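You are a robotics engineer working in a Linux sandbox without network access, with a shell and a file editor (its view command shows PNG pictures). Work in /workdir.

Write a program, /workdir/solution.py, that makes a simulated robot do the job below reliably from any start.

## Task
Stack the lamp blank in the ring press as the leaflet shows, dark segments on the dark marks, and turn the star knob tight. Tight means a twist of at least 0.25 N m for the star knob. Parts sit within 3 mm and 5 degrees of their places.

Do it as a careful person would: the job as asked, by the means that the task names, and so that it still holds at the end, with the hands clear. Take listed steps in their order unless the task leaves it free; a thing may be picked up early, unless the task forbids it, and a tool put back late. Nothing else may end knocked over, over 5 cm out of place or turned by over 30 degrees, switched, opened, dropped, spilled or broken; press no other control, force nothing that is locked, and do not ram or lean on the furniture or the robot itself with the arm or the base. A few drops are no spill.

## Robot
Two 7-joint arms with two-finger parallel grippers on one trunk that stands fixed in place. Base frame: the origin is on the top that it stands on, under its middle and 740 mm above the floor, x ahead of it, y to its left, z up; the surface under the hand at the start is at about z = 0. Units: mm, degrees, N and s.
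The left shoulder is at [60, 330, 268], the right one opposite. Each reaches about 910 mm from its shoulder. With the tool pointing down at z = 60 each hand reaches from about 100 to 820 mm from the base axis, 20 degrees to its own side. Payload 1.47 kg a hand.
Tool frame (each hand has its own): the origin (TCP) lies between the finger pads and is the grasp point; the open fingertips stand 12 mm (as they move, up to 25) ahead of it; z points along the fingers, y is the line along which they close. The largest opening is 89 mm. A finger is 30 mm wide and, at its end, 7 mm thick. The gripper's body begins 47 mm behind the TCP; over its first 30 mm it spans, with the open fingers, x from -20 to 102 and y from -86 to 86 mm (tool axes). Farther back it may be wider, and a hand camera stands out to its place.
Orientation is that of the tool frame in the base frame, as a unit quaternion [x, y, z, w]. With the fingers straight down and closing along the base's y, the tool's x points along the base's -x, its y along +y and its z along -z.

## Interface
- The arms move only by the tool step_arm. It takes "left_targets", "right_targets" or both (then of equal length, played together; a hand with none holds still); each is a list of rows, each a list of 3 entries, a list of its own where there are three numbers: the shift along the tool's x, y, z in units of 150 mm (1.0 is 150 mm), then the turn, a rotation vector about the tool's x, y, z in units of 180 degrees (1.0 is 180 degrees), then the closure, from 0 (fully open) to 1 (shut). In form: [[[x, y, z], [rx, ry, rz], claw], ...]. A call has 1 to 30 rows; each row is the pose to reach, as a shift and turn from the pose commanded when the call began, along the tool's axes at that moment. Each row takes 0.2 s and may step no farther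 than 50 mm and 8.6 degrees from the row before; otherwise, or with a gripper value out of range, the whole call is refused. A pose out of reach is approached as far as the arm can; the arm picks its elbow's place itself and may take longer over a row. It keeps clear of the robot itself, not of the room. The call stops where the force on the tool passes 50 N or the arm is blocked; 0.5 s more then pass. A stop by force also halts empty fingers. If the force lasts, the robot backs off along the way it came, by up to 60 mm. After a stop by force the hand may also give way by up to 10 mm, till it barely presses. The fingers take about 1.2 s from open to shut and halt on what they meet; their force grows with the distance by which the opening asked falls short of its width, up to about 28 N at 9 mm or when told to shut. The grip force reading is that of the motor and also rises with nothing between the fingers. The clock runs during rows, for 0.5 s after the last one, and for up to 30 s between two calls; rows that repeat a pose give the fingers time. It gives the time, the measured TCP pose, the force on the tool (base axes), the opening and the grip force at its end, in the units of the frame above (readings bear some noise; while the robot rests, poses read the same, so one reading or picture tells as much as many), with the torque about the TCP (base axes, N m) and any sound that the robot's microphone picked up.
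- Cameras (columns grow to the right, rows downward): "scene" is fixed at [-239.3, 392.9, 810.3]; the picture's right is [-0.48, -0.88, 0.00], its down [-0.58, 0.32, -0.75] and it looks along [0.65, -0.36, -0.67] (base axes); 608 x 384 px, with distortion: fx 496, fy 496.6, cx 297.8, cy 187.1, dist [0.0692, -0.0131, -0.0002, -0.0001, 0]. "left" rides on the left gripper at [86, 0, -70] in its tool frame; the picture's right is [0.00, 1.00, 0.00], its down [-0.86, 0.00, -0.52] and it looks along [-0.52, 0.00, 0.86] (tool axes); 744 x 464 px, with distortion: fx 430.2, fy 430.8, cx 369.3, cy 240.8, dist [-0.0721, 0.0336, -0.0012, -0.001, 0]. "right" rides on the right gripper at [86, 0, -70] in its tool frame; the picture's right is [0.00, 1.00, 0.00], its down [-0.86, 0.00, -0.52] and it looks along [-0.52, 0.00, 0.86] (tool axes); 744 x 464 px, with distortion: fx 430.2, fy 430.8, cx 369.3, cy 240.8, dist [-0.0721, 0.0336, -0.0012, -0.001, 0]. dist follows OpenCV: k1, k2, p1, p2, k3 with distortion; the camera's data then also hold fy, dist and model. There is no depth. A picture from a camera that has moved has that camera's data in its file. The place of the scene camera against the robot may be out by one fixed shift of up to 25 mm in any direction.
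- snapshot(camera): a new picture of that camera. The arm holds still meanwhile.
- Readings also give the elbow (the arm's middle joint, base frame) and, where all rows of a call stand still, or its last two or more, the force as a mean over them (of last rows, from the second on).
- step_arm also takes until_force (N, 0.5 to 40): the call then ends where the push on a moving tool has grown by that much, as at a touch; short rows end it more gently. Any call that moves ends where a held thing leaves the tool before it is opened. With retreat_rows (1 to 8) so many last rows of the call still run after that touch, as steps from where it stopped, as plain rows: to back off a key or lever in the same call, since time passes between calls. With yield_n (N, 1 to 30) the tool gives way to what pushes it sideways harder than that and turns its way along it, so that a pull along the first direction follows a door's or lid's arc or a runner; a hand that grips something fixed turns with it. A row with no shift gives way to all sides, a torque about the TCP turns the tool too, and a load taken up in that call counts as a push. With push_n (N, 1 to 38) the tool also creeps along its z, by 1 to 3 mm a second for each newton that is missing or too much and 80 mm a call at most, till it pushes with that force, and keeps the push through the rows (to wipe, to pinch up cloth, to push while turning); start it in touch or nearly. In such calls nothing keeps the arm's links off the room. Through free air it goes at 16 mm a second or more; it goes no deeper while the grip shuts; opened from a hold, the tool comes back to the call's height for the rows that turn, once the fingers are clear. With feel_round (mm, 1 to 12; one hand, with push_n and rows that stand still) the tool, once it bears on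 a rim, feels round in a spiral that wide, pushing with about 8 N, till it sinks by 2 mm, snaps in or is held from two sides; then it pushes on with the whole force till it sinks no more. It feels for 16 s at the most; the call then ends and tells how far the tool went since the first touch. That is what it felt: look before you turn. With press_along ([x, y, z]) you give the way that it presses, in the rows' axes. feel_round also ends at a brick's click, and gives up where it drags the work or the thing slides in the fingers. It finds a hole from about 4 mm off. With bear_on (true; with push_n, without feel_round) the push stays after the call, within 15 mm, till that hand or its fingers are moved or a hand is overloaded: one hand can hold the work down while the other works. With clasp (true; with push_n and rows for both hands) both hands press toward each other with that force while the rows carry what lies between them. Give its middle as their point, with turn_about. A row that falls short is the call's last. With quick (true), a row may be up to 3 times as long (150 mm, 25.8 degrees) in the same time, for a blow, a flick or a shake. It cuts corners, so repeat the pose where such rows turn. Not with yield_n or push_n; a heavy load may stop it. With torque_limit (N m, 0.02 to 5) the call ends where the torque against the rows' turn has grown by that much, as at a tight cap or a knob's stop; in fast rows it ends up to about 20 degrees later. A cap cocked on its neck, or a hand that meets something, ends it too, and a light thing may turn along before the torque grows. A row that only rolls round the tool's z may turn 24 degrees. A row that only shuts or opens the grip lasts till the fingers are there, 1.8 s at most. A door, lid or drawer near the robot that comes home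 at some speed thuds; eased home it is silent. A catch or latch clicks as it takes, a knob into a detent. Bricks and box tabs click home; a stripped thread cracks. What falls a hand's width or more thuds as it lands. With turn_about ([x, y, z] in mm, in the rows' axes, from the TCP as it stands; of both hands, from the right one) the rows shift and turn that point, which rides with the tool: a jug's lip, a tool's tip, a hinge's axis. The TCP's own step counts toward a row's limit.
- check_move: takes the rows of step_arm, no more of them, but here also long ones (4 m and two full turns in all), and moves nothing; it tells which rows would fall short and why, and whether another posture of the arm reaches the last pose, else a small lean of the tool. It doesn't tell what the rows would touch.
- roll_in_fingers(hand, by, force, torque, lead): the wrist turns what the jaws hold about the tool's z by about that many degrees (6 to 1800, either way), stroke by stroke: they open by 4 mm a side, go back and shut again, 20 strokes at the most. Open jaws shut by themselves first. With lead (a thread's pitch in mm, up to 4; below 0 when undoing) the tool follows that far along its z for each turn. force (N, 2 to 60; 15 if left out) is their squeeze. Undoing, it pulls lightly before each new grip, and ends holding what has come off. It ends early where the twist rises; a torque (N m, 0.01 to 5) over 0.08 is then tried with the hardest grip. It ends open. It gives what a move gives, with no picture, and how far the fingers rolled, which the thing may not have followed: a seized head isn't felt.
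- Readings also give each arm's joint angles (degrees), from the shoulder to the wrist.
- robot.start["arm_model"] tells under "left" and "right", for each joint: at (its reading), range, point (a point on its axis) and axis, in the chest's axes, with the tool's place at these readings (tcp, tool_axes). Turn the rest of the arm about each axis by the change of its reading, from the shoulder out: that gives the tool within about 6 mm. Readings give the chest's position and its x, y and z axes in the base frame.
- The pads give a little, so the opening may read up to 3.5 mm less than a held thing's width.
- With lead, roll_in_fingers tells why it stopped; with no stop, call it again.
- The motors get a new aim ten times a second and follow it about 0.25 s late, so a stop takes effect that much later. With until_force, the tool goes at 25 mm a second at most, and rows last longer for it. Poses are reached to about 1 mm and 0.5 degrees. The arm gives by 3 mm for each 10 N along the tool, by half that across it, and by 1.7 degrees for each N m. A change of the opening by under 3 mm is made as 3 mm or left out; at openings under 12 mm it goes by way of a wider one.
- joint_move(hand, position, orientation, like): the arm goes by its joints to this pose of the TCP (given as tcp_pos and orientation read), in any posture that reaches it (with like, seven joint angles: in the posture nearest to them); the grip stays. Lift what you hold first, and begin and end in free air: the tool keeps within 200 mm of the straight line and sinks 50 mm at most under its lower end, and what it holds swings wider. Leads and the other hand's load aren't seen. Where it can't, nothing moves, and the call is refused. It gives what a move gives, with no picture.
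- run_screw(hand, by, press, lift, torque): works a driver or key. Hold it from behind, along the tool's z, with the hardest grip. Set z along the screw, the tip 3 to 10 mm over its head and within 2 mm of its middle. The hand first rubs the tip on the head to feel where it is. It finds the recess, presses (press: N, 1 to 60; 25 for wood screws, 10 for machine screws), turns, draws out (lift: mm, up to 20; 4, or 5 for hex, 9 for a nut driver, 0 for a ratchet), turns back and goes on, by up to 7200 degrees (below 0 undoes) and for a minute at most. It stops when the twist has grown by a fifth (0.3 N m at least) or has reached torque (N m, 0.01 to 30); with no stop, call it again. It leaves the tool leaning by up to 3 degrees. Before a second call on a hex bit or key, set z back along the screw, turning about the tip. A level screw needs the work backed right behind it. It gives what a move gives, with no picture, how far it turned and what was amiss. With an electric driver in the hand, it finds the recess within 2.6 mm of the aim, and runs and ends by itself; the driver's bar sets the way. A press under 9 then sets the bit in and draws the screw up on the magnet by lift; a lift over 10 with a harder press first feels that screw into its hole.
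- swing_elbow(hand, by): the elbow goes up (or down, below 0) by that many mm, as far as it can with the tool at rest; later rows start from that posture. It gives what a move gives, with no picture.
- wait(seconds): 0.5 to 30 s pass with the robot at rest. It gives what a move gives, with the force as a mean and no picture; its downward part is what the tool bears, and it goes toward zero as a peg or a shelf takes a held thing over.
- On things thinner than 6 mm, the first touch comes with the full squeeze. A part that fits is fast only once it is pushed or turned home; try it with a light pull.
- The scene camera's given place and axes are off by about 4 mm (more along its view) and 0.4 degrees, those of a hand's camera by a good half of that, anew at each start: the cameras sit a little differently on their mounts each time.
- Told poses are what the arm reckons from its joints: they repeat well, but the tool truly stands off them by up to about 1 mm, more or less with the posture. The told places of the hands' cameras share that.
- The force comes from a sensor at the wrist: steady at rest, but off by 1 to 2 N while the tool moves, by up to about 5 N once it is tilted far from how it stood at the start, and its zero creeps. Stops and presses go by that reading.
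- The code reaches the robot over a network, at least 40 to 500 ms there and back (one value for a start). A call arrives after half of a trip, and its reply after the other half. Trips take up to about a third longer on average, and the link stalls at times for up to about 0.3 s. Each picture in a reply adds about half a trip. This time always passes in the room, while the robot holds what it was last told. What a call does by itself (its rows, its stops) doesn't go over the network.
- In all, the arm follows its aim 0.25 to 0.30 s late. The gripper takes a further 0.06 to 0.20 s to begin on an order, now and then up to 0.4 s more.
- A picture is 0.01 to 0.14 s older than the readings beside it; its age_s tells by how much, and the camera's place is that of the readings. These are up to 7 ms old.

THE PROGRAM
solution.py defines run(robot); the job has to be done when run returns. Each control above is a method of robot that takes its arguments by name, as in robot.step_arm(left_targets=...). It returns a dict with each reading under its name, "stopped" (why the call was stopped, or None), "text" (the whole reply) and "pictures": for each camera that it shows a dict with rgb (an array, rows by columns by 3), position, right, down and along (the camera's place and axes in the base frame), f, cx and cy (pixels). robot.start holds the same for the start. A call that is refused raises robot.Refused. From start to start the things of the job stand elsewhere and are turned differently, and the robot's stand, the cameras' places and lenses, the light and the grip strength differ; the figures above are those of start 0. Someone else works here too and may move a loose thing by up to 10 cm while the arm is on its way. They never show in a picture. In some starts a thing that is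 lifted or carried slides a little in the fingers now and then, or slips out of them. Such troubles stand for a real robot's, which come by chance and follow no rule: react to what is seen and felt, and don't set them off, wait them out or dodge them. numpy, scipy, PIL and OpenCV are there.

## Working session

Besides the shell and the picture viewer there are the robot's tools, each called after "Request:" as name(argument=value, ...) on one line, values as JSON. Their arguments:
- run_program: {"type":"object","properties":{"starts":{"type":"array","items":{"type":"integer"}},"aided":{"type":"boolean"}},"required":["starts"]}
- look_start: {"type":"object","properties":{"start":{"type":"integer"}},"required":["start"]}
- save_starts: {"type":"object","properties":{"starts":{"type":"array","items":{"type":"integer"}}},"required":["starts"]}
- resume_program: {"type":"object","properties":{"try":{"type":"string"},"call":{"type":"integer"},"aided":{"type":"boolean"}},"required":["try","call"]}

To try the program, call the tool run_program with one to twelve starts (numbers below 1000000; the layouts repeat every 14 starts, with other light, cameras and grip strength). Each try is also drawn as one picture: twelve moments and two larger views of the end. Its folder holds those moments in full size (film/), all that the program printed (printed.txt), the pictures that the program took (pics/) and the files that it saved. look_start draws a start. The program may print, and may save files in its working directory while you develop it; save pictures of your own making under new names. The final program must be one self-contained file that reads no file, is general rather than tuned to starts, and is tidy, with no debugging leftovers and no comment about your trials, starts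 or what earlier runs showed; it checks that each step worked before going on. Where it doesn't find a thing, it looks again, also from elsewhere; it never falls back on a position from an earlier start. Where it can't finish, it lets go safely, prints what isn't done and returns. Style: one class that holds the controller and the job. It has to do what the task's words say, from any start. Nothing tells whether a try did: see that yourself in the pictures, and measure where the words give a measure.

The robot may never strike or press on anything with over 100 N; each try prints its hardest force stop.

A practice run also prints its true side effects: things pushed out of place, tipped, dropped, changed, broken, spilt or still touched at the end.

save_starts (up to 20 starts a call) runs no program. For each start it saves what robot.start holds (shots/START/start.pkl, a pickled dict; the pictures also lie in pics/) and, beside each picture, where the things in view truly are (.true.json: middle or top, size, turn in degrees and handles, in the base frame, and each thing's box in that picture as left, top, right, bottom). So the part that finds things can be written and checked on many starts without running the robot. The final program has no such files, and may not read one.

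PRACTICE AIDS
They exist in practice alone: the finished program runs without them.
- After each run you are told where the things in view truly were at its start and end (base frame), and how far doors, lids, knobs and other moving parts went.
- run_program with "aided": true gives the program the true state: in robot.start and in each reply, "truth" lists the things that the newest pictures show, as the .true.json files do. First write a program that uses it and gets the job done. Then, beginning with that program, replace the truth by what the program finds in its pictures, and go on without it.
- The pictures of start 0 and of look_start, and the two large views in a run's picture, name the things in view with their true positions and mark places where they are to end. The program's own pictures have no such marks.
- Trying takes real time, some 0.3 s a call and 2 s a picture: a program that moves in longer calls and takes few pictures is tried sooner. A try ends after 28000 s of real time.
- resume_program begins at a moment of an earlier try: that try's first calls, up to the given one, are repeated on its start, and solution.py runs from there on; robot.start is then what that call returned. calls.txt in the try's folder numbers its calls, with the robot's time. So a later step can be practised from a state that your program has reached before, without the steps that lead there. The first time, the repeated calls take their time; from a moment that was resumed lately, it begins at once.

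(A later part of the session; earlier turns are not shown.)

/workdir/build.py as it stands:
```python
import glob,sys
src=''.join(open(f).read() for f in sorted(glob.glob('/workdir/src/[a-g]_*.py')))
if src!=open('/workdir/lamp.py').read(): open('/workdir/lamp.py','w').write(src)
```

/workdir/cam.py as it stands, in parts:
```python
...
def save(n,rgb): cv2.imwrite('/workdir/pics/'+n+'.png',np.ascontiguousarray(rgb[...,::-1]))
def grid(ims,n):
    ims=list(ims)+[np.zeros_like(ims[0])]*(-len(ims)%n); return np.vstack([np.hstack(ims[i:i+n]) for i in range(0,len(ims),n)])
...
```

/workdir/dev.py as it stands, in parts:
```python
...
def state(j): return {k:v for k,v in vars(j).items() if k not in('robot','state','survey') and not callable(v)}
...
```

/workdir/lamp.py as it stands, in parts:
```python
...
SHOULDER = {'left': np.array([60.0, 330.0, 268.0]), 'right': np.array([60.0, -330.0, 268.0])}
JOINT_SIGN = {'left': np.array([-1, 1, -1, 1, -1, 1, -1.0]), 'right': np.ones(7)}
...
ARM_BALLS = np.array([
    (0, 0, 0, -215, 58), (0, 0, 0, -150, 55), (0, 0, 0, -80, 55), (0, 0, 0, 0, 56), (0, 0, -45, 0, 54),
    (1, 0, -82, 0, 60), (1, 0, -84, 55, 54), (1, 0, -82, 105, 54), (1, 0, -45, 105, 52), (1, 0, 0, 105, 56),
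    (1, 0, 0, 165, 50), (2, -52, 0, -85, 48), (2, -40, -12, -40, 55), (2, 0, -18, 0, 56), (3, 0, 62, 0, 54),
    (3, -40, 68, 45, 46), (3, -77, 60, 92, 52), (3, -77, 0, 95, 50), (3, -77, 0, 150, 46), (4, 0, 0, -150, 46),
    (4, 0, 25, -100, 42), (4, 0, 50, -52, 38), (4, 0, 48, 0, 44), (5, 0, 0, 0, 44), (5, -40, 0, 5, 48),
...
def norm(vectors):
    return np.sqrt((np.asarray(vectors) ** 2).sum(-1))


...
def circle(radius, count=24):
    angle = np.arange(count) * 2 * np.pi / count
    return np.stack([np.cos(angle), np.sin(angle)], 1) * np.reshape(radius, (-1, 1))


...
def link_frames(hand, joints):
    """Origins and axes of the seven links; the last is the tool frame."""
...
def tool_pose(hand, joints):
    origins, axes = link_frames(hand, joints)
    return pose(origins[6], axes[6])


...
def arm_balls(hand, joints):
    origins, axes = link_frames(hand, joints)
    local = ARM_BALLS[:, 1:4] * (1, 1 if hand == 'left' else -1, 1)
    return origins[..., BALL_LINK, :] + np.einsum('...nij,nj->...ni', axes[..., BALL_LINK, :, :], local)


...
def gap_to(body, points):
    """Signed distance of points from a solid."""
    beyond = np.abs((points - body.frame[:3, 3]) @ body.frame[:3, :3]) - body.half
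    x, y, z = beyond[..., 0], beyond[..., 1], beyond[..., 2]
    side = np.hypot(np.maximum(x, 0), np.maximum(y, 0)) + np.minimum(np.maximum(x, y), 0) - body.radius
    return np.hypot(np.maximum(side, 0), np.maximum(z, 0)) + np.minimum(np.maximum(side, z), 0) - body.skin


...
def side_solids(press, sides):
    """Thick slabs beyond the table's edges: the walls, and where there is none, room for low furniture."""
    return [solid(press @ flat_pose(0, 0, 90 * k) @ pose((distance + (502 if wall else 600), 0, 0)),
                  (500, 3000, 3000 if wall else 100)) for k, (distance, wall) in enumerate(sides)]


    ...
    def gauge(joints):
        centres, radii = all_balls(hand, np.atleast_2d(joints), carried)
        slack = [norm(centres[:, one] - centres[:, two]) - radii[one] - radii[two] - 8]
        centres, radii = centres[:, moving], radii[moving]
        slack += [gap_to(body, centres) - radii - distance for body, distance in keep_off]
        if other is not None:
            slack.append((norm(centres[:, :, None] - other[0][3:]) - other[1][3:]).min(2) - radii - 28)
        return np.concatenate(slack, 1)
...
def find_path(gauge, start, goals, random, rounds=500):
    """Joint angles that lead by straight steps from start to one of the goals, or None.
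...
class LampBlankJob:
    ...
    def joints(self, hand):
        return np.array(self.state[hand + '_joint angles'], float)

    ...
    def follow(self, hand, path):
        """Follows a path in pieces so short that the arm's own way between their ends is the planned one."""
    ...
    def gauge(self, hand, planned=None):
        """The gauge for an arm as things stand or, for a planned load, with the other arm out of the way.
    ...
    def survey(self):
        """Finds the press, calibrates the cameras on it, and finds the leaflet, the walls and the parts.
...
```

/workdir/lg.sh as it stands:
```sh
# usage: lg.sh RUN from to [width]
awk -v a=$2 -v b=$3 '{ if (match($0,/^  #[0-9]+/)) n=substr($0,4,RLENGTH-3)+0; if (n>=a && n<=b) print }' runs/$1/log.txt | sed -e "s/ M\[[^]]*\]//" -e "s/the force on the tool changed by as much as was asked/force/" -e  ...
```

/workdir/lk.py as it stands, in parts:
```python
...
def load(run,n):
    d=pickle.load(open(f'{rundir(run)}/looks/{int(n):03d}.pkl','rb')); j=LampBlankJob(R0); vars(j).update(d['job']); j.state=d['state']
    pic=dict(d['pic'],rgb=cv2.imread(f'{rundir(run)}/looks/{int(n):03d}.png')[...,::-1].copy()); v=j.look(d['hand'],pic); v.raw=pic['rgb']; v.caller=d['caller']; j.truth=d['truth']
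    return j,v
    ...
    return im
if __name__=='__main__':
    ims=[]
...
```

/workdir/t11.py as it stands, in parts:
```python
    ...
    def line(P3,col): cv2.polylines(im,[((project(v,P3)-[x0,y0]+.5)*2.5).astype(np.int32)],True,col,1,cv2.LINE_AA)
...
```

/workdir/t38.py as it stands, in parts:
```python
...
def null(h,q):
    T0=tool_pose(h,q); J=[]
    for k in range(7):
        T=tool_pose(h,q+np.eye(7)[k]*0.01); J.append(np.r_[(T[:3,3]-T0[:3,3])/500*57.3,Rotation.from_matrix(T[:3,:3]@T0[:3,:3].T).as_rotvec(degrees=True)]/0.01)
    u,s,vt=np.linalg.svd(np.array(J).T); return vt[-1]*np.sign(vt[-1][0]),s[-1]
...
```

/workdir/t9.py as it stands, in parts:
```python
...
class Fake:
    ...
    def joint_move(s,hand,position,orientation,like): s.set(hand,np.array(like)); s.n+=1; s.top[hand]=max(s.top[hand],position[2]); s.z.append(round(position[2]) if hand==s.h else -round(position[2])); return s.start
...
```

```bash
cd /workdir && bash lg.sh 043_start66 165 190 210; cat > t40.py <<'E'
from lk import *
import json
np.set_printoptions(precision=0,suppress=True,linewidth=220)
run=sys.argv[1]; a,b=int(sys.argv[2]),int(sys.argv[3])
ns=sorted(int(os.path.basename(f)[:3]) for f in glob.glob(f'runs/{run}/looks/*.pkl')); j,v=load(run,max(x for x in ns if x<=a))
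print(j.sides,j.press[:2,3])
def wall(h,q):
    B=arm_balls(h,q); g=np.min([gap_to(w,B) for w in side_solids(j.press,j.sides)],0)-ARM_BALLS[:,4]; return f'{g.min():.0f}@{g.argmin()}'
for l in open(f'runs/{run}/moves.txt'):
    n,h,s,like,r,dt,o=json.loads(l)
    if a<=n<=b:
        s,like=np.array(s),np.array(like); print(n,h[0],'from',s,'like',like,'got',r and np.array(r),'wall line',[wall(h,q) for q in np.linspace(s,like,5)],'got',r and wall(h,np.array(r)),round(dt,1))
E
python3 t40.py 043_start66 176 188
```

```text
  #165 t351 joint l  dq2 p[730.6 282.2 317. ] F[-0.7 -0.6 -0.4] op59.5 g0.0  
  #166 t353 joint l  dq1 p[608.8 298.3 400.9] F[-0.5 -0.3 -0.2] op59.5 g0.0  
  #167 t356 joint r  dq0 p[818.9 -77.4 184.4] F[ 0.6 -0.2 -0.6] op88.8 g0.0  
  #168 t358 joint r  dq1 p[822.7  86.  164.6] F[ 0.6 -0.2 -0.7] op88.8 g0.2  
  #169 look right by look_from
 find_stray star knob views2 score 0.19 (913.3,140.5,28.9 y82.8 t98.6) c [899.4 145.7  26.7] true [366.0, -220.0, 19.0] yaw114 tilt41
 examine[star knob [view]] -> None [10s]
 search -> None [47s]
=== state 169 stack 1 loose 13 unseen 214
search(star knob) real397
  #170 t364 joint l  dq2 p[539.6 531.  308.8] F[-0.4  0.1 -0.2] op59.5 g0.0  
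  #171 t365 joint l  dq1 p[359.9 693.9 241.2] F[ 0.   0.1 -0.6] op59.5 g0.1  
  #172 t366 joint l  dq3 p[134.5 740.2 203.2] F[ 0.   0.1 -0.4] op59.5 g0.0  
  #173 t368 joint l  dq1 p[-64.7 670.3 189.8] F[ 0.2  0.3 -0.3] op59.5 g0.2  
  #174 t370 joint l  dq1 p[-185.   520.7  192.1] F[-0.1  0.   0. ] op59.5 g0.0  
  #175 t372 joint l  dq2 p[-197.   351.6  201.5] F[-0.1  0.2  0. ] op59.5 g0.0  
  #176 look left by look_from
  upd pale segment(131.5,197.6,0.0 y-57.0) by 1.6 true [132.0, 197.0, 13.0] yaw-57 tilt0
 find_stray star knob views1 score 0.29 (-70.8,1.1,38.7 y-170.6 t134.7) c [-72.3  11.7  28.1] true [366.0, -220.0, 19.0] yaw114 tilt41
  #177 t379 joint r  dq3 p[655.  234.3 251.3] F[ 1.  -0.5 -0.5] op88.8 g0.0  
  #178 t381 joint r  dq4 p[448.2 305.1 378.9] F[ 0.8 -0.4 -0.2] op88.8 g0.1  
  #179 t383 joint r  dq4 p[244.4 298.8 495.6] F[ 0.9 -0.5 -0.3] op88.8 g0.1  
  #180 t385 joint r  dq19 p[ 83.1 214.8 510.4] F[ 0.5 -0.5 -0.4] op88.8 g0.1  
  #181 t390 joint r  dq19 p[ -3.2 111.4 579.4] F[ 0.5 -0.3 -0.5] op88.8 g0.2  
  #182 t392 joint r  dq6 p[-31.   30.3 597.1] F[ 0.9 -0.3 -0.5] op88.8 g0.0  
  #183 t394 joint r  dq24 p[-32.1 -35.1 607.6] F[ 0.7 -0.3 -0.6] op88.8 g0.1 STOP stopped: the arm was blocked (upper arm on something outside) the right upper arm leant on something, up to 119 N | hardest pres
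   NEAR -16 idx179 J[-26.2  59.3 145.7 111.7  11.   72.8  38.9]
  #184 t396 wait r  {'seconds': 0.5} p[-32.2 -35.  607.6] F[ 0.5 -0.4 -0.5] op88.8 g0.1  hardest press of base, trunk or arm so far: 94 N | stops so far: 1
   NEAR -16 idx179 J[-26.2  59.3 145.7 111.7  11.   72.8  38.9]
  #185 t399 joint r  dq8 p[ -43.9 -163.5  682.2] F[ 0.7 -0.2 -0.6] op88.8 g0.0  hardest press of base, trunk or arm so far: 94 N | stops so far: 1
  #186 t401 joint r  dq1 p[ -25.  -332.2  690.5] F[ 0.5 -0.2 -0.5] op88.8 g0.0  hardest press of base, trunk or arm so far: 94 N | stops so far: 1
  #187 t402 joint r  dq1 p[  95.4 -419.8  677.7] F[ 0.7 -0.2 -0.4] op88.8 g0.1  hardest press of base, trunk or arm so far: 94 N | stops so far: 1
  #188 t404 joint r  dq1 p[ -75.4 -410.9  592. ] F[ 0.6 -0.1 -0.5] op88.8 g0.0  hardest press of base, trunk or arm so far: 94 N | stops so far: 1
  #189 t405 joint r  dq0 p[-175.9 -377.9  442. ] F[ 0.6  0.1 -0.2] op88.8 g0.0  hardest press of base, trunk or arm so far: 94 N | stops so far: 1
  #190 t407 joint r  dq0 p[-171.4 -245.9  204.2] F[ 0.5 -0.5 -0.2] op88.8 g0.1  hardest press of base, trunk or arm so far: 94 N | stops so far: 1
[(np.float64(609.0), True), (np.float64(360.0), np.False_), (np.float64(654.0), np.False_), (np.float64(540.0), np.True_)] [460.  55.]
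177 r from [ 14.  68.  27.  53.  -9.  10. -20.] like [ 10.  59.  52.  66. -31.  24.  29.] got [ 11.  58.  50.  66. -28.  24.  27.] wall line ['100@0', '100@0', '100@0', '100@0', '100@0'] got 100@0 7.1
178 r from [ 11.  58.  50.  66. -28.  24.  27.] like [  6.  50.  78.  79. -53.  39.  78.] got [  7.  47.  75.  80. -49.  37.  77.] wall line ['100@0', '100@0', '100@0', '100@0', '100@0'] got 100@0 1.8
179 r from [  7.  47.  75.  80. -49.  37.  77.] like [  2.  41. 103.  92. -75.  54. 127.] got [  1.  38. 101.  92. -71.  51. 126.] wall line ['100@0', '100@0', '100@0', '100@0', '100@0'] got 100@0 2.5
180 r from [  1.  38. 101.  92. -71.  51. 126.] like [  9.  49. 123.  91. -58.  80. 114.] got [ -6.  34. 119.  94. -40.  68. 105.] wall line ['100@0', '100@0', '100@0', '100@0', '100@0'] got 95@12 1.5
181 r from [ -6.  34. 119.  94. -40.  68. 105.] like [  5.  55. 133.  92. -28.  80.  74.] got [-10.  43. 130.  93.  -8.  75.  61.] wall line ['95@12', '98@9', '100@0', '100@0', '100@0'] got 76@12 5.1
182 r from [-10.  43. 130.  93.  -8.  75.  61.] like [ -7.  60. 140. 104. -11.  73.  59.] got [-12.  56. 140. 104.  -5.  72.  55.] wall line ['76@12', '75@12', '75@12', '74@12', '75@12'] got 58@12 2.6
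183 r from [-12.  56. 140. 104.  -5.  72.  55.] like [ -4.  77. 150. 115. -13.  72.  58.] got [-26.  59. 146. 112.  11.  73.  39.] wall line ['58@12', '62@12', '67@12', '73@12', '80@12'] got 8@12 2.1
185 r from [-26.  59. 146. 112.  11.  73.  39.] like [ -5.  47. 135.  85.  39. 112. -26.] got [-13.  41. 133.  84.  45. 118. -32.] wall line ['8@12', '29@12', '50@12', '70@12', '89@12'] got 70@12 3.7
186 r from [-13.  41. 133.  84.  45. 118. -32.] like [ 12.  51. 146.  94.  53. 121.   4.] got [ 12.  52. 146.  94.  52. 120.   4.] wall line ['70@12', '84@12', '100@0', '100@0', '100@0'] got 100@0 1.5
187 r from [ 12.  52. 146.  94.  52. 120.   4.] like [ 29.  56. 158. 103.  66. 129.  33.] got [ 29.  57. 158. 104.  66. 129.  34.] wall line ['100@0', '100@0', '100@0', '100@0', '100@0'] got 100@0 1.5
188 r from [ 29.  57. 158. 104.  66. 129.  34.] like [ 28.  50. 146. 117.  52. 116.  44.] got [ 29.  50. 146. 117.  52. 116.  44.] wall line ['100@0', '100@0', '100@0', '100@0', '100@0'] got 100@0 1.2
```

```bash
cd /workdir; cat > t41.py <<'E'
from lk import *
import json
def data(pats):
    rows=[json.loads(l)+[f] for p in pats for f in glob.glob(f'runs/{p}*/moves.txt') for l in open(f)]
    return [Record(n=r[0],h=r[1],a=np.array(r[2])*JOINT_SIGN[r[1]],l=np.array(r[3])*JOINT_SIGN[r[1]],x=np.array(r[4])*JOINT_SIGN[r[1]],dt=r[5],f=r[-1]) for r in rows if r[4]]
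def jac(q):
    T0=tool_pose('right',q); J=[]
    for k in range(7):
        T=tool_pose('right',q+np.eye(7)[k]*0.01); J.append(np.r_[(T[:3,3]-T0[:3,3])/1000*57.3,Rotation.from_matrix(T[:3,:3]@T0[:3,:3].T).as_rotvec(degrees=True)]/0.01)
    return np.array(J).T
def feat(r):
    u,s,vt=np.linalg.svd(jac(r.l)); n=vt[-1]; E=lambda q: link_frames('right',q)[0][2]-SHOULDER['right']
    de=(E(r.l+0.01*n)-E(r.l))/0.01; n,de=n*np.sign(de[2]),de*np.sign(de[2])
    O=link_frames('right',r.l)[0]; w=O[4]-O[0]; e=O[2]-O[0]; uu=w/norm(w); p=e-(e@uu)*uu; p/=norm(p); v=np.array([0,0,1.])-uu[2]*uu; v/=norm(v)
    r.null,r.de,r.e,r.w,r.s=n,de,e,w,s[-1]; r.sw=np.degrees(np.arctan2(np.cross(v,p)@uu,v@p)); r.tilt=np.degrees(np.arccos(uu[2]))
    r.drift=n@(r.x-r.l); r.d=norm(E(r.x)-e); r.cur=n@(r.a-r.l); r.miss=norm(tool_pose('right',r.x)[:3,3]-O[6]); return r
if __name__=='__main__':
    D=[feat(r) for r in data(sys.argv[1:])]; D=[r for r in D if abs(r.l[1])>7 and r.miss<5]; print(len(D))
    F={'dez/deg':lambda r:r.de[2],'|swivel|':lambda r:abs(r.sw),'e_z':lambda r:r.e[2],'cur':lambda r:r.cur,'n.q':lambda r:-r.null@r.l,'wz-ez':lambda r:r.w[2]-r.e[2],'n2*J2':lambda r:-r.null[1]*r.l[1],'n1*J1':lambda r:-r.null[0]*r.l[0],'n3*J3':lambda r:-r.null[2]*r.l[2]}
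    ims=[]; y=np.array([r.drift for r in D])
    for k,f in F.items():
        x=np.array([f(r) for r in D]); im=np.full((300,520,3),255,np.uint8); lo,hi=x.min(),x.max(); cv2.line(im,(0,220),(520,220),(200,200,200),1)
        for a,b in zip(x,y): cv2.circle(im,(int(10+500*(a-lo)/(hi-lo)),int(220-np.clip(b,-12,35)*6)),2,(200,0,0),-1)
        cv2.putText(im,f'{k} {lo:.1f}..{hi:.1f} r={np.corrcoef(x,y.clip(-10,10))[0,1]:.2f}',(5,15),0,.5,(0,0,0),1); ims.append(im)
    save('a',grid(ims,3))
E
python3 t41.py 040 041 043
```

```text
1400
```

View /workdir/pics/a.png

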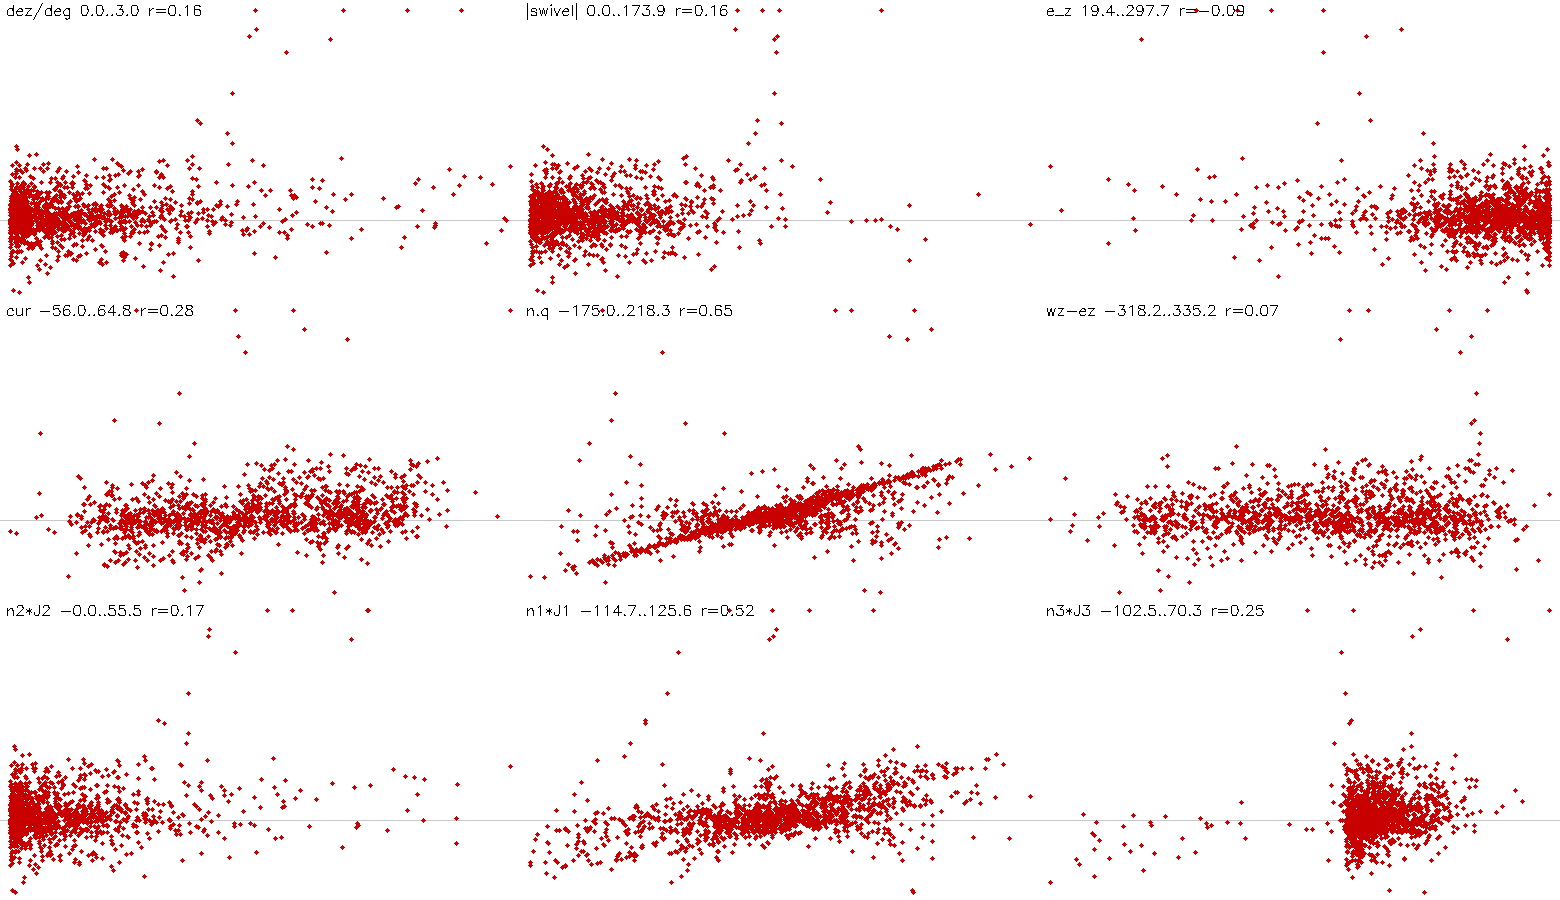

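```bash
cd /workdir && cat > t42.py <<'E'
from t41 import *
np.set_printoptions(precision=0,suppress=True,linewidth=250)
D=[feat(r) for r in data(sys.argv[1:])]; D=[r for r in D if abs(r.l[1])>5 and r.miss<5]
mid=JOINT_RANGE.mean(1)
for r in D: r.pred=r.null@(mid-r.l); r.res=r.drift-0.05*r.pred
p=np.array([r.pred for r in D]); y=np.array([r.drift for r in D]); ok=abs(y-0.05*p)<1; print('on line',ok.mean(),np.polyfit(p[ok],y[ok],1))
def show(r):
    g=feat(Record(l=r.x,x=r.x,a=r.a)); O=link_frames(r.h,r.l*JOINT_SIGN[r.h])[0]
    print(f'{r.d:4.0f} {r.h[0]} dr{r.drift:4.0f} pr{.05*r.pred:3.0f} cur{r.cur:4.0f} sw{r.sw:4.0f}>{g.sw:4.0f} tilt{r.tilt:3.0f}',r.l,'E',O[2],'>',link_frames(r.h,r.x*JOINT_SIGN[r.h])[0][2],'W',O[4],'T',O[6],f'{r.dt:.1f}')
for r in sorted(D,key=lambda r:-r.d)[:16]: show(r)
print()
for r in sorted([r for r in D if r.d<29],key=lambda r:-abs(r.sw))[:36]: show(r)
E
python3 t42.py 040 041 043
```

```text
on line 0.5654269972451791 [0. 0.]
 289 l dr 103 pr  4 cur  13 sw -72>  -6 tilt 52 [-118.  -67.   55.  138.  -46.  123.  -58.] E [220. 536. 411.] > [ 18. 389. 557.] W [310. 205. 484.] T [ 57. 254. 500.] 2.5
 173 r dr  73 pr  4 cur  -2 sw  81>  26 tilt 66 [ 13.  67. 103.  92.  31. 113.  80.] E [ 307. -220.  392.] > [ 188. -228.  517.] W [263. 114. 490.] T [ 34.  -2. 520.] 4.2
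 150 r dr  56 pr -5 cur -25 sw -87> -43 tilt 44 [ 44. -61.  53.  96. -37. 117. 153.] E [-141. -467.  439.] > [ -29. -432.  533.] W [-287. -222.  644.] T [ -34. -176.  620.] 2.5
 127 r dr  64 pr  7 cur  65 sw 122>  71 tilt 53 [ 52.  77. 136.  74.  27. 117. 112.] E [202. -89. 369.] > [ 205. -166.  470.] W [108. 135. 623.] T [  13. -101.  665.] 1.2
 118 r dr -60 pr  5 cur  22 sw  -5> -29 tilt 81 [100.   8. -38. 137.  50. 154.  46.] E [  78. -246.  553.] > [ -19. -188.  518.] W [218. -18. 326.] T [  -3. -132.  396.] 2.1
  84 l dr  28 pr -3 cur   1 sw  86>  66 tilt 32 [-74. -63. -36. 114.  38.  96. -14.] E [-35. 554. 439.] > [ 35. 535. 482.] W [-181.  320.  657.] T [ 17. 159. 621.] 3.4
  75 r dr  32 pr  6 cur  15 sw  71>  48 tilt 42 [  9.  49. 123.  91. -58.  80. 114.] E [ 252. -256.  483.] > [ 206. -298.  526.] W [138.  19. 670.] T [ 83. 215. 511.] 1.5
  73 r dr  31 pr  5 cur  -1 sw  86>  64 tilt 37 [  5.  55. 133.  92. -28.  80.  74.] E [ 277. -274.  464.] > [ 239. -321.  505.] W [179. -30. 696.] T [ -3. 111. 579.] 5.1
  60 l dr  21 pr -5 cur -15 sw  85>  71 tilt 27 [ -78.  -58.  -32.  107.   25.   93. -108.] E [-14. 546. 459.] > [ 39. 532. 486.] W [-156.  331.  698.] T [-16. 129. 617.] 1.6
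  56 r dr  30 pr  6 cur  26 sw  85>  62 tilt 77 [ 22.  77.  94.  70.  27. 126. 152.] E [ 304. -175.  338.] > [ 283. -176.  391.] W [359. 166. 400.] T [129.  60. 453.] 2.0
  50 l dr  17 pr -5 cur -31 sw  79>  68 tilt 21 [-84. -58. -24. 112.  32. 127. -58.] E [ 15. 548. 466.] > [ 61. 536. 483.] W [-105.  318.  703.] T [ 87. 251. 543.] 1.8
  44 l dr  16 pr -2 cur -20 sw  87>  78 tilt 24 [-103.  -65.  -26.  119.   17.   67.   11.] E [ 94. 573. 436.] > [128. 552. 454.] W [-103.  398.  668.] T [-136.  144.  633.] 1.6
  35 r dr  14 pr -1 cur -49 sw  78>  67 tilt 32 [ -5.  47. 135.  85.  39. 112. -26.] E [ 251. -308.  495.] > [ 229. -329.  513.] W [187. -64. 740.] T [ -44. -164.  682.] 3.7
  33 l dr  13 pr -6 cur -11 sw  76>  66 tilt 32 [-114.  -45.  -46.   84.   -0.  139. -116.] E [ 99. 512. 501.] > [112. 486. 516.] W [-153.  536.  744.] T [-124.  402.  525.] 2.2
  28 r dr  10 pr -7 cur  16 sw -69> -62 tilt 23 [114. -49.  29. 103. -10. 120. 109.] E [ 117. -516.  493.] > [ 135. -497.  503.] W [-120. -400.  726.] T [ -86. -248.  519.] 2.3
  28 r dr  11 pr -5 cur -13 sw -54> -47 tilt 30 [105. -46.  34. 113.   4.  87. 117.] E [  78. -514.  501.] > [  98. -497.  512.] W [-170. -329.  668.] T [-223. -164.  477.] 1.5

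   3 r dr  -1 pr -1 cur  16 sw 174> 173 tilt  6 [-104.  -65.   -1.  113.  -39.   96.  143.] E [119. -93. 438.] > [122. -94. 439.] W [  66. -286.  727.] T [-130. -409.  613.] 1.6
  12 r dr   4 pr  3 cur  39 sw 156> 154 tilt 17 [-59. -64.  -8.  93.  14. 139. 161.] E [ -70. -127.  443.] > [ -60. -122.  444.] W [ -61. -232.  778.] T [  65. -300.  563.] 1.6
  10 r dr  -3 pr  7 cur -10 sw 138> 140 tilt  3 [ 72. -56.  -3. 102. -30. 118. 113.] E [  -5. -534.  474.] > [   4. -537.  475.] W [  71. -357.  768.] T [ 222. -287.  570.] 2.0
  19 r dr  -7 pr -6 cur -30 sw-132>-137 tilt 30 [ 38. -72.  23.  95. -28. 122. 150.] E [-160. -478.  404.] > [-172. -465.  397.] W [-201. -338.  724.] T [  39. -328.  628.] 1.5
   8 r dr   2 pr -4 cur -34 sw-132>-131 tilt 18 [  0. -66.  15. 101. -23. 114. 143.] E [-187. -317.  434.] > [-186. -325.  435.] W [ -60. -228.  748.] T [ 128. -342.  613.] 1.6
   5 r dr  -2 pr -2 cur   7 sw-128>-129 tilt 16 [-81. -68.  13. 109. -23. 126. 133.] E [ 31. -78. 424.] > [ 37. -77. 423.] W [ 137. -227.  724.] T [  31. -370.  537.] 1.3
   3 r dr  -1 pr -7 cur  26 sw-125>-126 tilt 14 [ 82. -63.  12. 103. -23. 131. 117.] E [  17. -563.  448.] > [  13. -563.  447.] W [ -37. -396.  753.] T [ 100. -303.  555.] 2.4
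   1 r dr   0 pr -3 cur -36 sw-122>-122 tilt  7 [-38. -60.   6. 107. -17. 107. 137.] E [-115. -185.  460.] > [-116. -185.  459.] W [  63. -274.  749.] T [ 149. -449.  579.] 1.7
   1 l dr  -0 pr -0 cur  -5 sw 120> 120 tilt 26 [-50. -78. -23. 118.  20.  61.  37.] E [-133.  529.  378.] > [-133.  528.  377.] W [-134.  324.  663.] T [ 44. 144. 715.] 1.6
   0 l dr  -0 pr -0 cur  -7 sw 117> 117 tilt 22 [-16. -73. -20. 116.  17.  71.  10.] E [-200.  385.  403.] > [-200.  385.  403.] W [-68. 225. 686.] T [188. 192. 680.] 1.7
   1 l dr  -0 pr  0 cur  -7 sw 112> 112 tilt 17 [ 18. -68. -17. 113.  14.  81. -16.] E [-174.  236.  426.] > [-174.  235.  426.] W [ 34. 197. 707.] T [251. 319. 640.] 1.6
   8 l dr   3 pr -1 cur -22 sw 105> 103 tilt 24 [-77. -71. -25. 118.  18.  64.  24.] E [-22. 580. 408.] > [-14. 581. 410.] W [-116.  364.  668.] T [-34. 120. 677.] 1.6
   4 l dr   1 pr  1 cur  -8 sw 103> 103 tilt 13 [ 53. -62. -14. 111.  10.  91. -43.] E [-73. 134. 449.] > [-75. 136. 449.] W [117. 240. 725.] T [212. 446. 601.] 1.6
  19 l dr   7 pr  7 cur   8 sw-101> -96 tilt 64 [   3.   85. -118.  108.   72.  118.  144.] E [352. 301. 320.] > [349. 312. 336.] W [324. -10. 479.] T [292. -61. 228.] 1.4
  27 l dr   9 pr  9 cur  42 sw -91> -85 tilt 81 [-23.  88. -99. 126. 104. 116.  48.] E [308. 166. 287.] > [307. 170. 314.] W [ 53. -72. 330.] T [ 115. -143.   89.] 1.4
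   0 r dr   0 pr  0 cur -17 sw  89>  89 tilt 13 [-127.  -62.  -15.  116.  -56.   67.  152.] E [ 193. -135.  449.] > [ 193. -135.  450.] W [ -13. -261.  704.] T [-268. -292.  674.] 1.5
   4 r dr  -1 pr -1 cur  10 sw  89>  90 tilt 18 [ 29.  56. 158. 103.  66. 129.  33.] E [ 240. -210.  472.] > [ 241. -207.  470.] W [  15. -182.  740.] T [  95. -420.  678.] 1.5
   6 l dr   2 pr  2 cur  -9 sw  88>  87 tilt 10 [ 87. -57. -12. 108.   7. 101. -69.] E [ 59. 111. 469.] > [ 54. 111. 470.] W [140. 320. 739.] T [107. 508. 564.] 1.7
  26 r dr  10 pr  3 cur   9 sw  87>  81 tilt 34 [ -7.  60. 140. 104. -11.  73.  59.] E [ 296. -326.  450.] > [ 284. -345.  464.] W [184. -85. 679.] T [-32.  31. 597.] 2.6
  13 l dr   4 pr  6 cur  10 sw -87> -84 tilt 66 [  -7.   76. -110.  112.   66.  108.   59.] E [331. 245. 358.] > [328. 249. 369.] W [207. -69. 457.] T [ 167. -105.  204.] 4.4
   1 l dr   0 pr  1 cur  11 sw  86>  86 tilt 71 [  -7.   80.  106.  127.  -48.  148. -150.] E [350. 347. 334.] > [350. 346. 334.] W [232. 671. 397.] T [244. 503. 202.] 1.5
   3 r dr  -1 pr -1 cur  28 sw  84>  85 tilt 26 [ 12.  51. 146.  94.  53. 121.   4.] E [ 251. -260.  485.] > [ 253. -258.  483.] W [  75. -100.  743.] T [ -26. -332.  690.] 1.5
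   8 l dr   5 pr  4 cur  11 sw -82> -78 tilt 79 [  3.  77. -89.  59.  40. 141. 132.] E [348. 294. 335.] > [346. 296. 343.] W [599.  54. 385.] T [420.  86. 202.] 1.3
   6 r dr   2 pr  2 cur  36 sw  82>  81 tilt 18 [-89. -51. -23.  97.   7. 136. 139.] E [  36. -134.  491.] > [  42. -135.  492.] W [ -96. -315.  762.] T [ -10. -389.  530.] 2.9
  23 l dr   9 pr  7 cur  19 sw -82> -75 tilt 23 [-133.  -49.   31.   92.   -0.  122.  -52.] E [210. 452. 494.] > [190. 458. 503.] W [242. 224. 759.] T [116. 145. 548.] 2.4
  18 l dr   6 pr  6 cur -27 sw -82> -77 tilt 81 [-13.  78. -94. 118.  72.  95.  73.] E [328. 217. 331.] > [324. 219. 348.] W [161. -92. 338.] T [ 111. -113.   85.] 2.9
  15 l dr   6 pr  4 cur   2 sw -81> -76 tilt 33 [-22. -47.  47.  83.   0. 147. -82.] E [-103.  437.  493.] > [-101.  424.  500.] W [ 47. 635. 741.] T [ 99. 506. 523.] 1.4
  11 l dr  -4 pr  5 cur -11 sw -80> -83 tilt 86 [ -7.  80. -89. 116.  55.  83.  81.] E [340. 244. 320.] > [342. 244. 309.] W [225. -87. 298.] T [  93. -102.   77.] 1.1
   9 l dr  -3 pr -7 cur -10 sw  80>  82 tilt 11 [-101.  -46.  -16.   90.   -2.  135. -120.] E [ 79. 506. 508.] > [ 71. 508. 506.] W [-45. 352. 797.] T [-34. 268. 553.] 1.0
  22 l dr   7 pr  7 cur  16 sw -78> -73 tilt 69 [ -21.   70. -104.  115.   63.  101.  -27.] E [296. 186. 379.] > [291. 194. 398.] W [ 87. -91. 430.] T [  43. -109.  177.] 2.4
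  22 l dr   7 pr  7 cur  14 sw -78> -73 tilt 69 [  -4.   71. -104.  120.   58.   93.  -84.] E [329. 262. 376.] > [322. 268. 396.] W [182. -54. 421.] T [110. -91. 175.] 4.7
   6 l dr   2 pr  5 cur -17 sw -78> -76 tilt 13 [-60. -48.  17.  95.  -8. 125. -90.] E [-19. 497. 501.] > [-24. 492. 503.] W [164. 389. 781.] T [170. 253. 561.] 1.9
   4 l dr   2 pr  2 cur -34 sw -77> -76 tilt 97 [  5.  83. -77. 110.  21.  62.  93.] E [355. 304. 294.] > [355. 302. 297.] W [350. -38. 211.] T [ 149. -150.   95.] 1.5
  17 l dr   7 pr  5 cur  19 sw -77> -72 tilt 28 [-50. -46.  39.  89.  -0. 148. -78.] E [-34. 491. 500.] > [-38. 477. 508.] W [208. 535. 752.] T [165. 426. 521.] 2.5
   6 r dr   3 pr  3 cur  27 sw  77>  74 tilt 55 [ 37.  54. 100.  64.  44. 134.  71.] E [ 216. -150.  447.] > [ 213. -152.  451.] W [175. 156. 614.] T [ 10. -42. 622.] 1.2
   3 l dr   1 pr  0 cur -12 sw -76> -76 tilt 29 [ 18. -49.  39.  94.  -0. 137.   4.] E [-135.  302.  491.] > [-134.  301.  492.] W [-71. 553. 728.] T [ 41. 493. 503.] 1.5
```

```bash
cd /workdir && cat > s9.py <<'E'
j.survey(); h='left'
def go(q,tag):
    q=np.array(q,float); T=tool_pose(h,q); t=j.state['t']
    if j.gauge(h)(q).min()<-10: log('X',tag,'skip',j.gauge(h)(q).min().round()); return
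    try: j.state=robot.joint_move(hand=h,position=list(T[:3,3]),orientation=list(Rotation.from_matrix(T[:3,:3]).as_quat()),like=list(q))
    except robot.Refused as e: log('X',tag,'refused'); return
    log('X',tag,q.round(),'off',(j.joints(h)-q).round(),round(j.state['t']-t,1),'T',T[:3,3].round())
def reach(q):
    for _ in range(3):
        p=find_path(j.gauge(h),j.joints(h),np.array([q],float),j.random,200)
        if p is not None and j.follow(h,p): break
base=np.array([74,-63,36,114,-38,96,14.])
reach(base)
for k in range(3): go(base,'same')
for d in (-20,-40,-60,-80,-100,-80,-40,0,20,40,60): go(base+np.eye(7)[0]*d,'J1')
reach(base)
for d in (-40,-80,-120,-40,40,80,120,0): go(base+np.eye(7)[6]*d,'J7')
for d in (15,30,45,0,-20,-40,0): go(base+np.eye(7)[5]*d,'J6')
for d in (20,38,60,80,38,0): go(base+np.eye(7)[4]*d,'J5')
for d in (10,20,30,10,-10): go(base+np.eye(7)[1]*d,'J2')
for d in (-10,-20,-36,0,15,30): go(base+np.eye(7)[2]*d,'J3')
E
echo '{"script":"/workdir/s9.py"}' > conf.json
```

```text
(no output)
```

Request:
run_program(starts=[95], aided=true)

```text
start 95: the program ran to its end; ended at 100 s after 62 calls; force stops 0; side effects: none; picture: runs/044_start95/film.png
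truly, at the start (base frame, mm): dark segment middle [658.0, 98.0, 13.0], turned 169.0 degrees; dark segment middle [717.0, 197.0, 13.0], turned 149.0 degrees; pale segment middle [274.0, 81.0, 13.0], turned -84.0 degrees; dark segment middle [766.0, 123.0, 13.0], turned -161.0 degrees; pale segment middle [431.0, 269.0, 13.0], turned 58.0 degrees; dark segment middle [921.0, 197.0, 13.0], turned 80.0 degrees; pale segment middle [121.0, 23.0, 13.0], turned -44.0 degrees; shoulder disc middle [657.0, -54.0, 18.0], turned 99.0 degrees; large neck ring middle [436.0, -89.0, 10.0], turned 132.0 degrees; middle neck ring middle [558.0, 211.0, 10.0], turned 2.0 degrees; small neck ring middle [317.0, 293.0, 10.0], turned -128.0 degrees; thick washer middle [334.0, -127.0, 5.0], turned 89.0 degrees; star knob middle [805.0, -109.0, 15.0], turned 118.0 degrees; leaflet middle [368.0, -355.0, 133.0], turned -176.0 degrees
truly, at the end (base frame, mm): dark segment middle [658.0, 98.0, 13.0], turned 169.0 degrees; pale segment middle [168.0, 293.0, 13.0], turned -19.0 degrees; dark segment middle [717.0, 197.0, 13.0], turned 149.0 degrees; pale segment middle [274.0, 81.0, 13.0], turned -84.0 degrees; dark segment middle [766.0, 123.0, 13.0], turned -161.0 degrees; pale segment middle [431.0, 269.0, 13.0], turned 58.0 degrees; dark segment middle [921.0, 197.0, 13.0], turned 80.0 degrees; pale segment middle [121.0, 23.0, 13.0], turned -44.0 degrees; shoulder disc middle [657.0, -54.0, 18.0], turned 99.0 degrees; large neck ring middle [436.0, -89.0, 10.0], turned 132.0 degrees; middle neck ring middle [558.0, 211.0, 10.0], turned 2.0 degrees; small neck ring middle [317.0, 293.0, 10.0], turned -128.0 degrees; thick washer middle [334.0, -127.0, 5.0], turned 89.0 degrees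; star knob middle [805.0, -109.0, 15.0], turned 118.0 degrees; leaflet middle [368.0, -355.0, 133.0], turned -176.0 degrees
stack 0 real 75
```

```bash
cd /workdir && grep -E "^X|Trace|Error" runs/044*/log.txt | sed 's/\. / /g; s/\.\]/]/g; s/  */ /g'
```

```text
X same [ 74 -63 36 114 -38 96 14] off [14 9 0 -2 -9 9 9] 1.0 T [ 20 157 620]
X same [ 74 -63 36 114 -38 96 14] off [14 9 0 -2 -9 9 9] 1.0 T [ 20 157 620]
X same [ 74 -63 36 114 -38 96 14] off [14 9 0 -2 -9 9 9] 1.0 T [ 20 157 620]
X J1 [ 54 -63 36 114 -38 96 14] off [ 16 10 -0 -2 -10 11 10] 1.3 T [ 81 154 620]
X J1 skip -29.0
X J1 [ 14 -63 36 114 -38 96 14] off [ 21 13 -0 -2 -13 14 12] 1.7 T [189 209 620]
X J1 [ -6 -63 36 114 -38 96 14] off [ 21 14 -1 -2 -13 15 12] 1.3 T [223 261 620]
X J1 [-26 -63 36 114 -38 96 14] off [ 25 16 -1 -3 -15 17 14] 1.6 T [237 321 620]
X J1 [ -6 -63 36 114 -38 96 14] off [ 16 10 -0 -2 -11 11 10] 1.2 T [223 261 620]
X J1 skip -29.0
X J1 [ 74 -63 36 114 -38 96 14] off [14 9 0 -1 -9 9 8] 2.5 T [ 20 157 620]
X J1 [ 94 -63 36 114 -38 96 14] off [ 3 2 0 -1 -2 2 2] 1.2 T [-37 182 620]
X J1 [114 -63 36 114 -38 96 14] off [ 18 11 -0 -2 -11 12 11] 1.6 T [-82 224 620]
X J1 [134 -63 36 114 -38 96 14] off [ 6 4 0 -1 -4 4 4] 1.1 T [-109 278 620]
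X J7 [ 74 -63 36 114 -38 96 -26] off [ 20 13 -0 -2 -12 14 12] 1.7 T [ 20 157 620]
X J7 [ 74 -63 36 114 -38 96 -66] off [ 25 15 -1 -2 -15 17 14] 1.7 T [ 20 157 620]
X J7 [ 74 -63 36 114 -38 96 -106] off [ 29 17 -2 -3 -17 20 16] 1.8 T [ 20 157 620]
X J7 [ 74 -63 36 114 -38 96 -26] off [10 6 0 -1 -7 7 6] 2.3 T [ 20 157 620]
X J7 [ 74 -63 36 114 -38 96 54] off [-1 -0 -0 0 0 -0 -0] 2.4 T [ 20 157 620]
X J7 [ 74 -63 36 114 -38 96 94] off [ 22 14 -1 -3 -14 15 13] 2.0 T [ 20 157 620]
X J7 [ 74 -63 36 114 -38 96 134] off [10 6 0 -1 -7 6 6] 1.7 T [ 20 157 620]
X J7 [ 74 -63 36 114 -38 96 14] off [13 9 0 -1 -9 9 8] 3.2 T [ 20 157 620]
X J6 [ 74 -63 36 114 -38 111 14] off [17 10 -0 -2 -8 11 11] 1.3 T [ 45 211 587]
X J6 [ 74 -63 36 114 -38 126 14] off [18 11 -1 -2 -4 11 14] 1.3 T [ 55 271 559]
X J6 [ 74 -63 36 114 -38 141 14] off [11 7 -0 -2 0 7 11] 1.2 T [ 50 335 537]
X J6 [ 74 -63 36 114 -38 96 14] off [13 9 0 -2 -9 9 8] 1.8 T [ 20 157 620]
X J6 skip -18.0
X J6 skip -17.0
X J6 [ 74 -63 36 114 -38 96 14] off [13 9 0 -1 -9 9 8] 0.9 T [ 20 157 620]
X J5 [ 74 -63 36 114 -18 96 14] off [ 16 10 -1 -1 -11 6 12] 1.4 T [-29 136 550]
X J5 [ 74 -63 36 114 0 96 14] off [ 14 9 -1 -0 -10 1 12] 1.3 T [-91 132 500]
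X J5 [ 74 -63 36 114 22 96 14] off [ 18 11 -2 1 -13 -5 14] 1.4 T [-179 146 464]
X J5 [ 74 -63 36 114 42 96 14] off [ 24 13 -3 2 -17 -12 15] 1.3 T [-262 175 458]
X J5 [ 74 -63 36 114 0 96 14] off [ 14 8 -1 -0 -10 1 11] 1.7 T [-91 132 500]
X J5 [ 74 -63 36 114 -38 96 14] off [13 8 0 -1 -9 9 8] 1.6 T [ 20 157 620]
X J2 [ 74 -53 36 114 -38 96 14] off [ 9 5 -1 -1 -6 6 5] 1.2 T [ 36 101 588]
X J2 [ 74 -43 36 114 -38 96 14] off [ 4 2 -1 -0 -2 2 2] 1.1 T [ 51 51 546]
X J2 skip -41.0
X J2 [ 74 -53 36 114 -38 96 14] off [ 4 2 -1 -0 -2 2 2] 1.1 T [ 36 101 588]
X J2 [ 74 -73 36 114 -38 96 14] off [ 22 16 4 -3 -15 17 14] 1.5 T [ 2 218 642]
X J3 [ 74 -63 26 114 -38 96 14] off [ 5 2 0 -0 -3 3 3] 1.3 T [ 86 172 628]
X J3 [ 74 -63 16 114 -38 96 14] off [ 2 0 -0 -0 -1 1 1] 1.2 T [152 192 626]
X J3 [ 74 -63 0 114 -38 96 14] off [-1 -0 -0 0 1 -1 -1] 1.4 T [250 234 600]
X J3 [ 74 -63 36 114 -38 96 14] off [13 9 0 -2 -9 9 8] 1.8 T [ 20 157 620]
X J3 [ 74 -63 51 114 -38 96 14] off [ 23 23 1 -3 -17 20 16] 1.3 T [-77 146 588]
X J3 [ 74 -63 66 114 -38 96 14] off [ 13 28 7 -3 -18 21 16] 1.4 T [-165 149 536]
```

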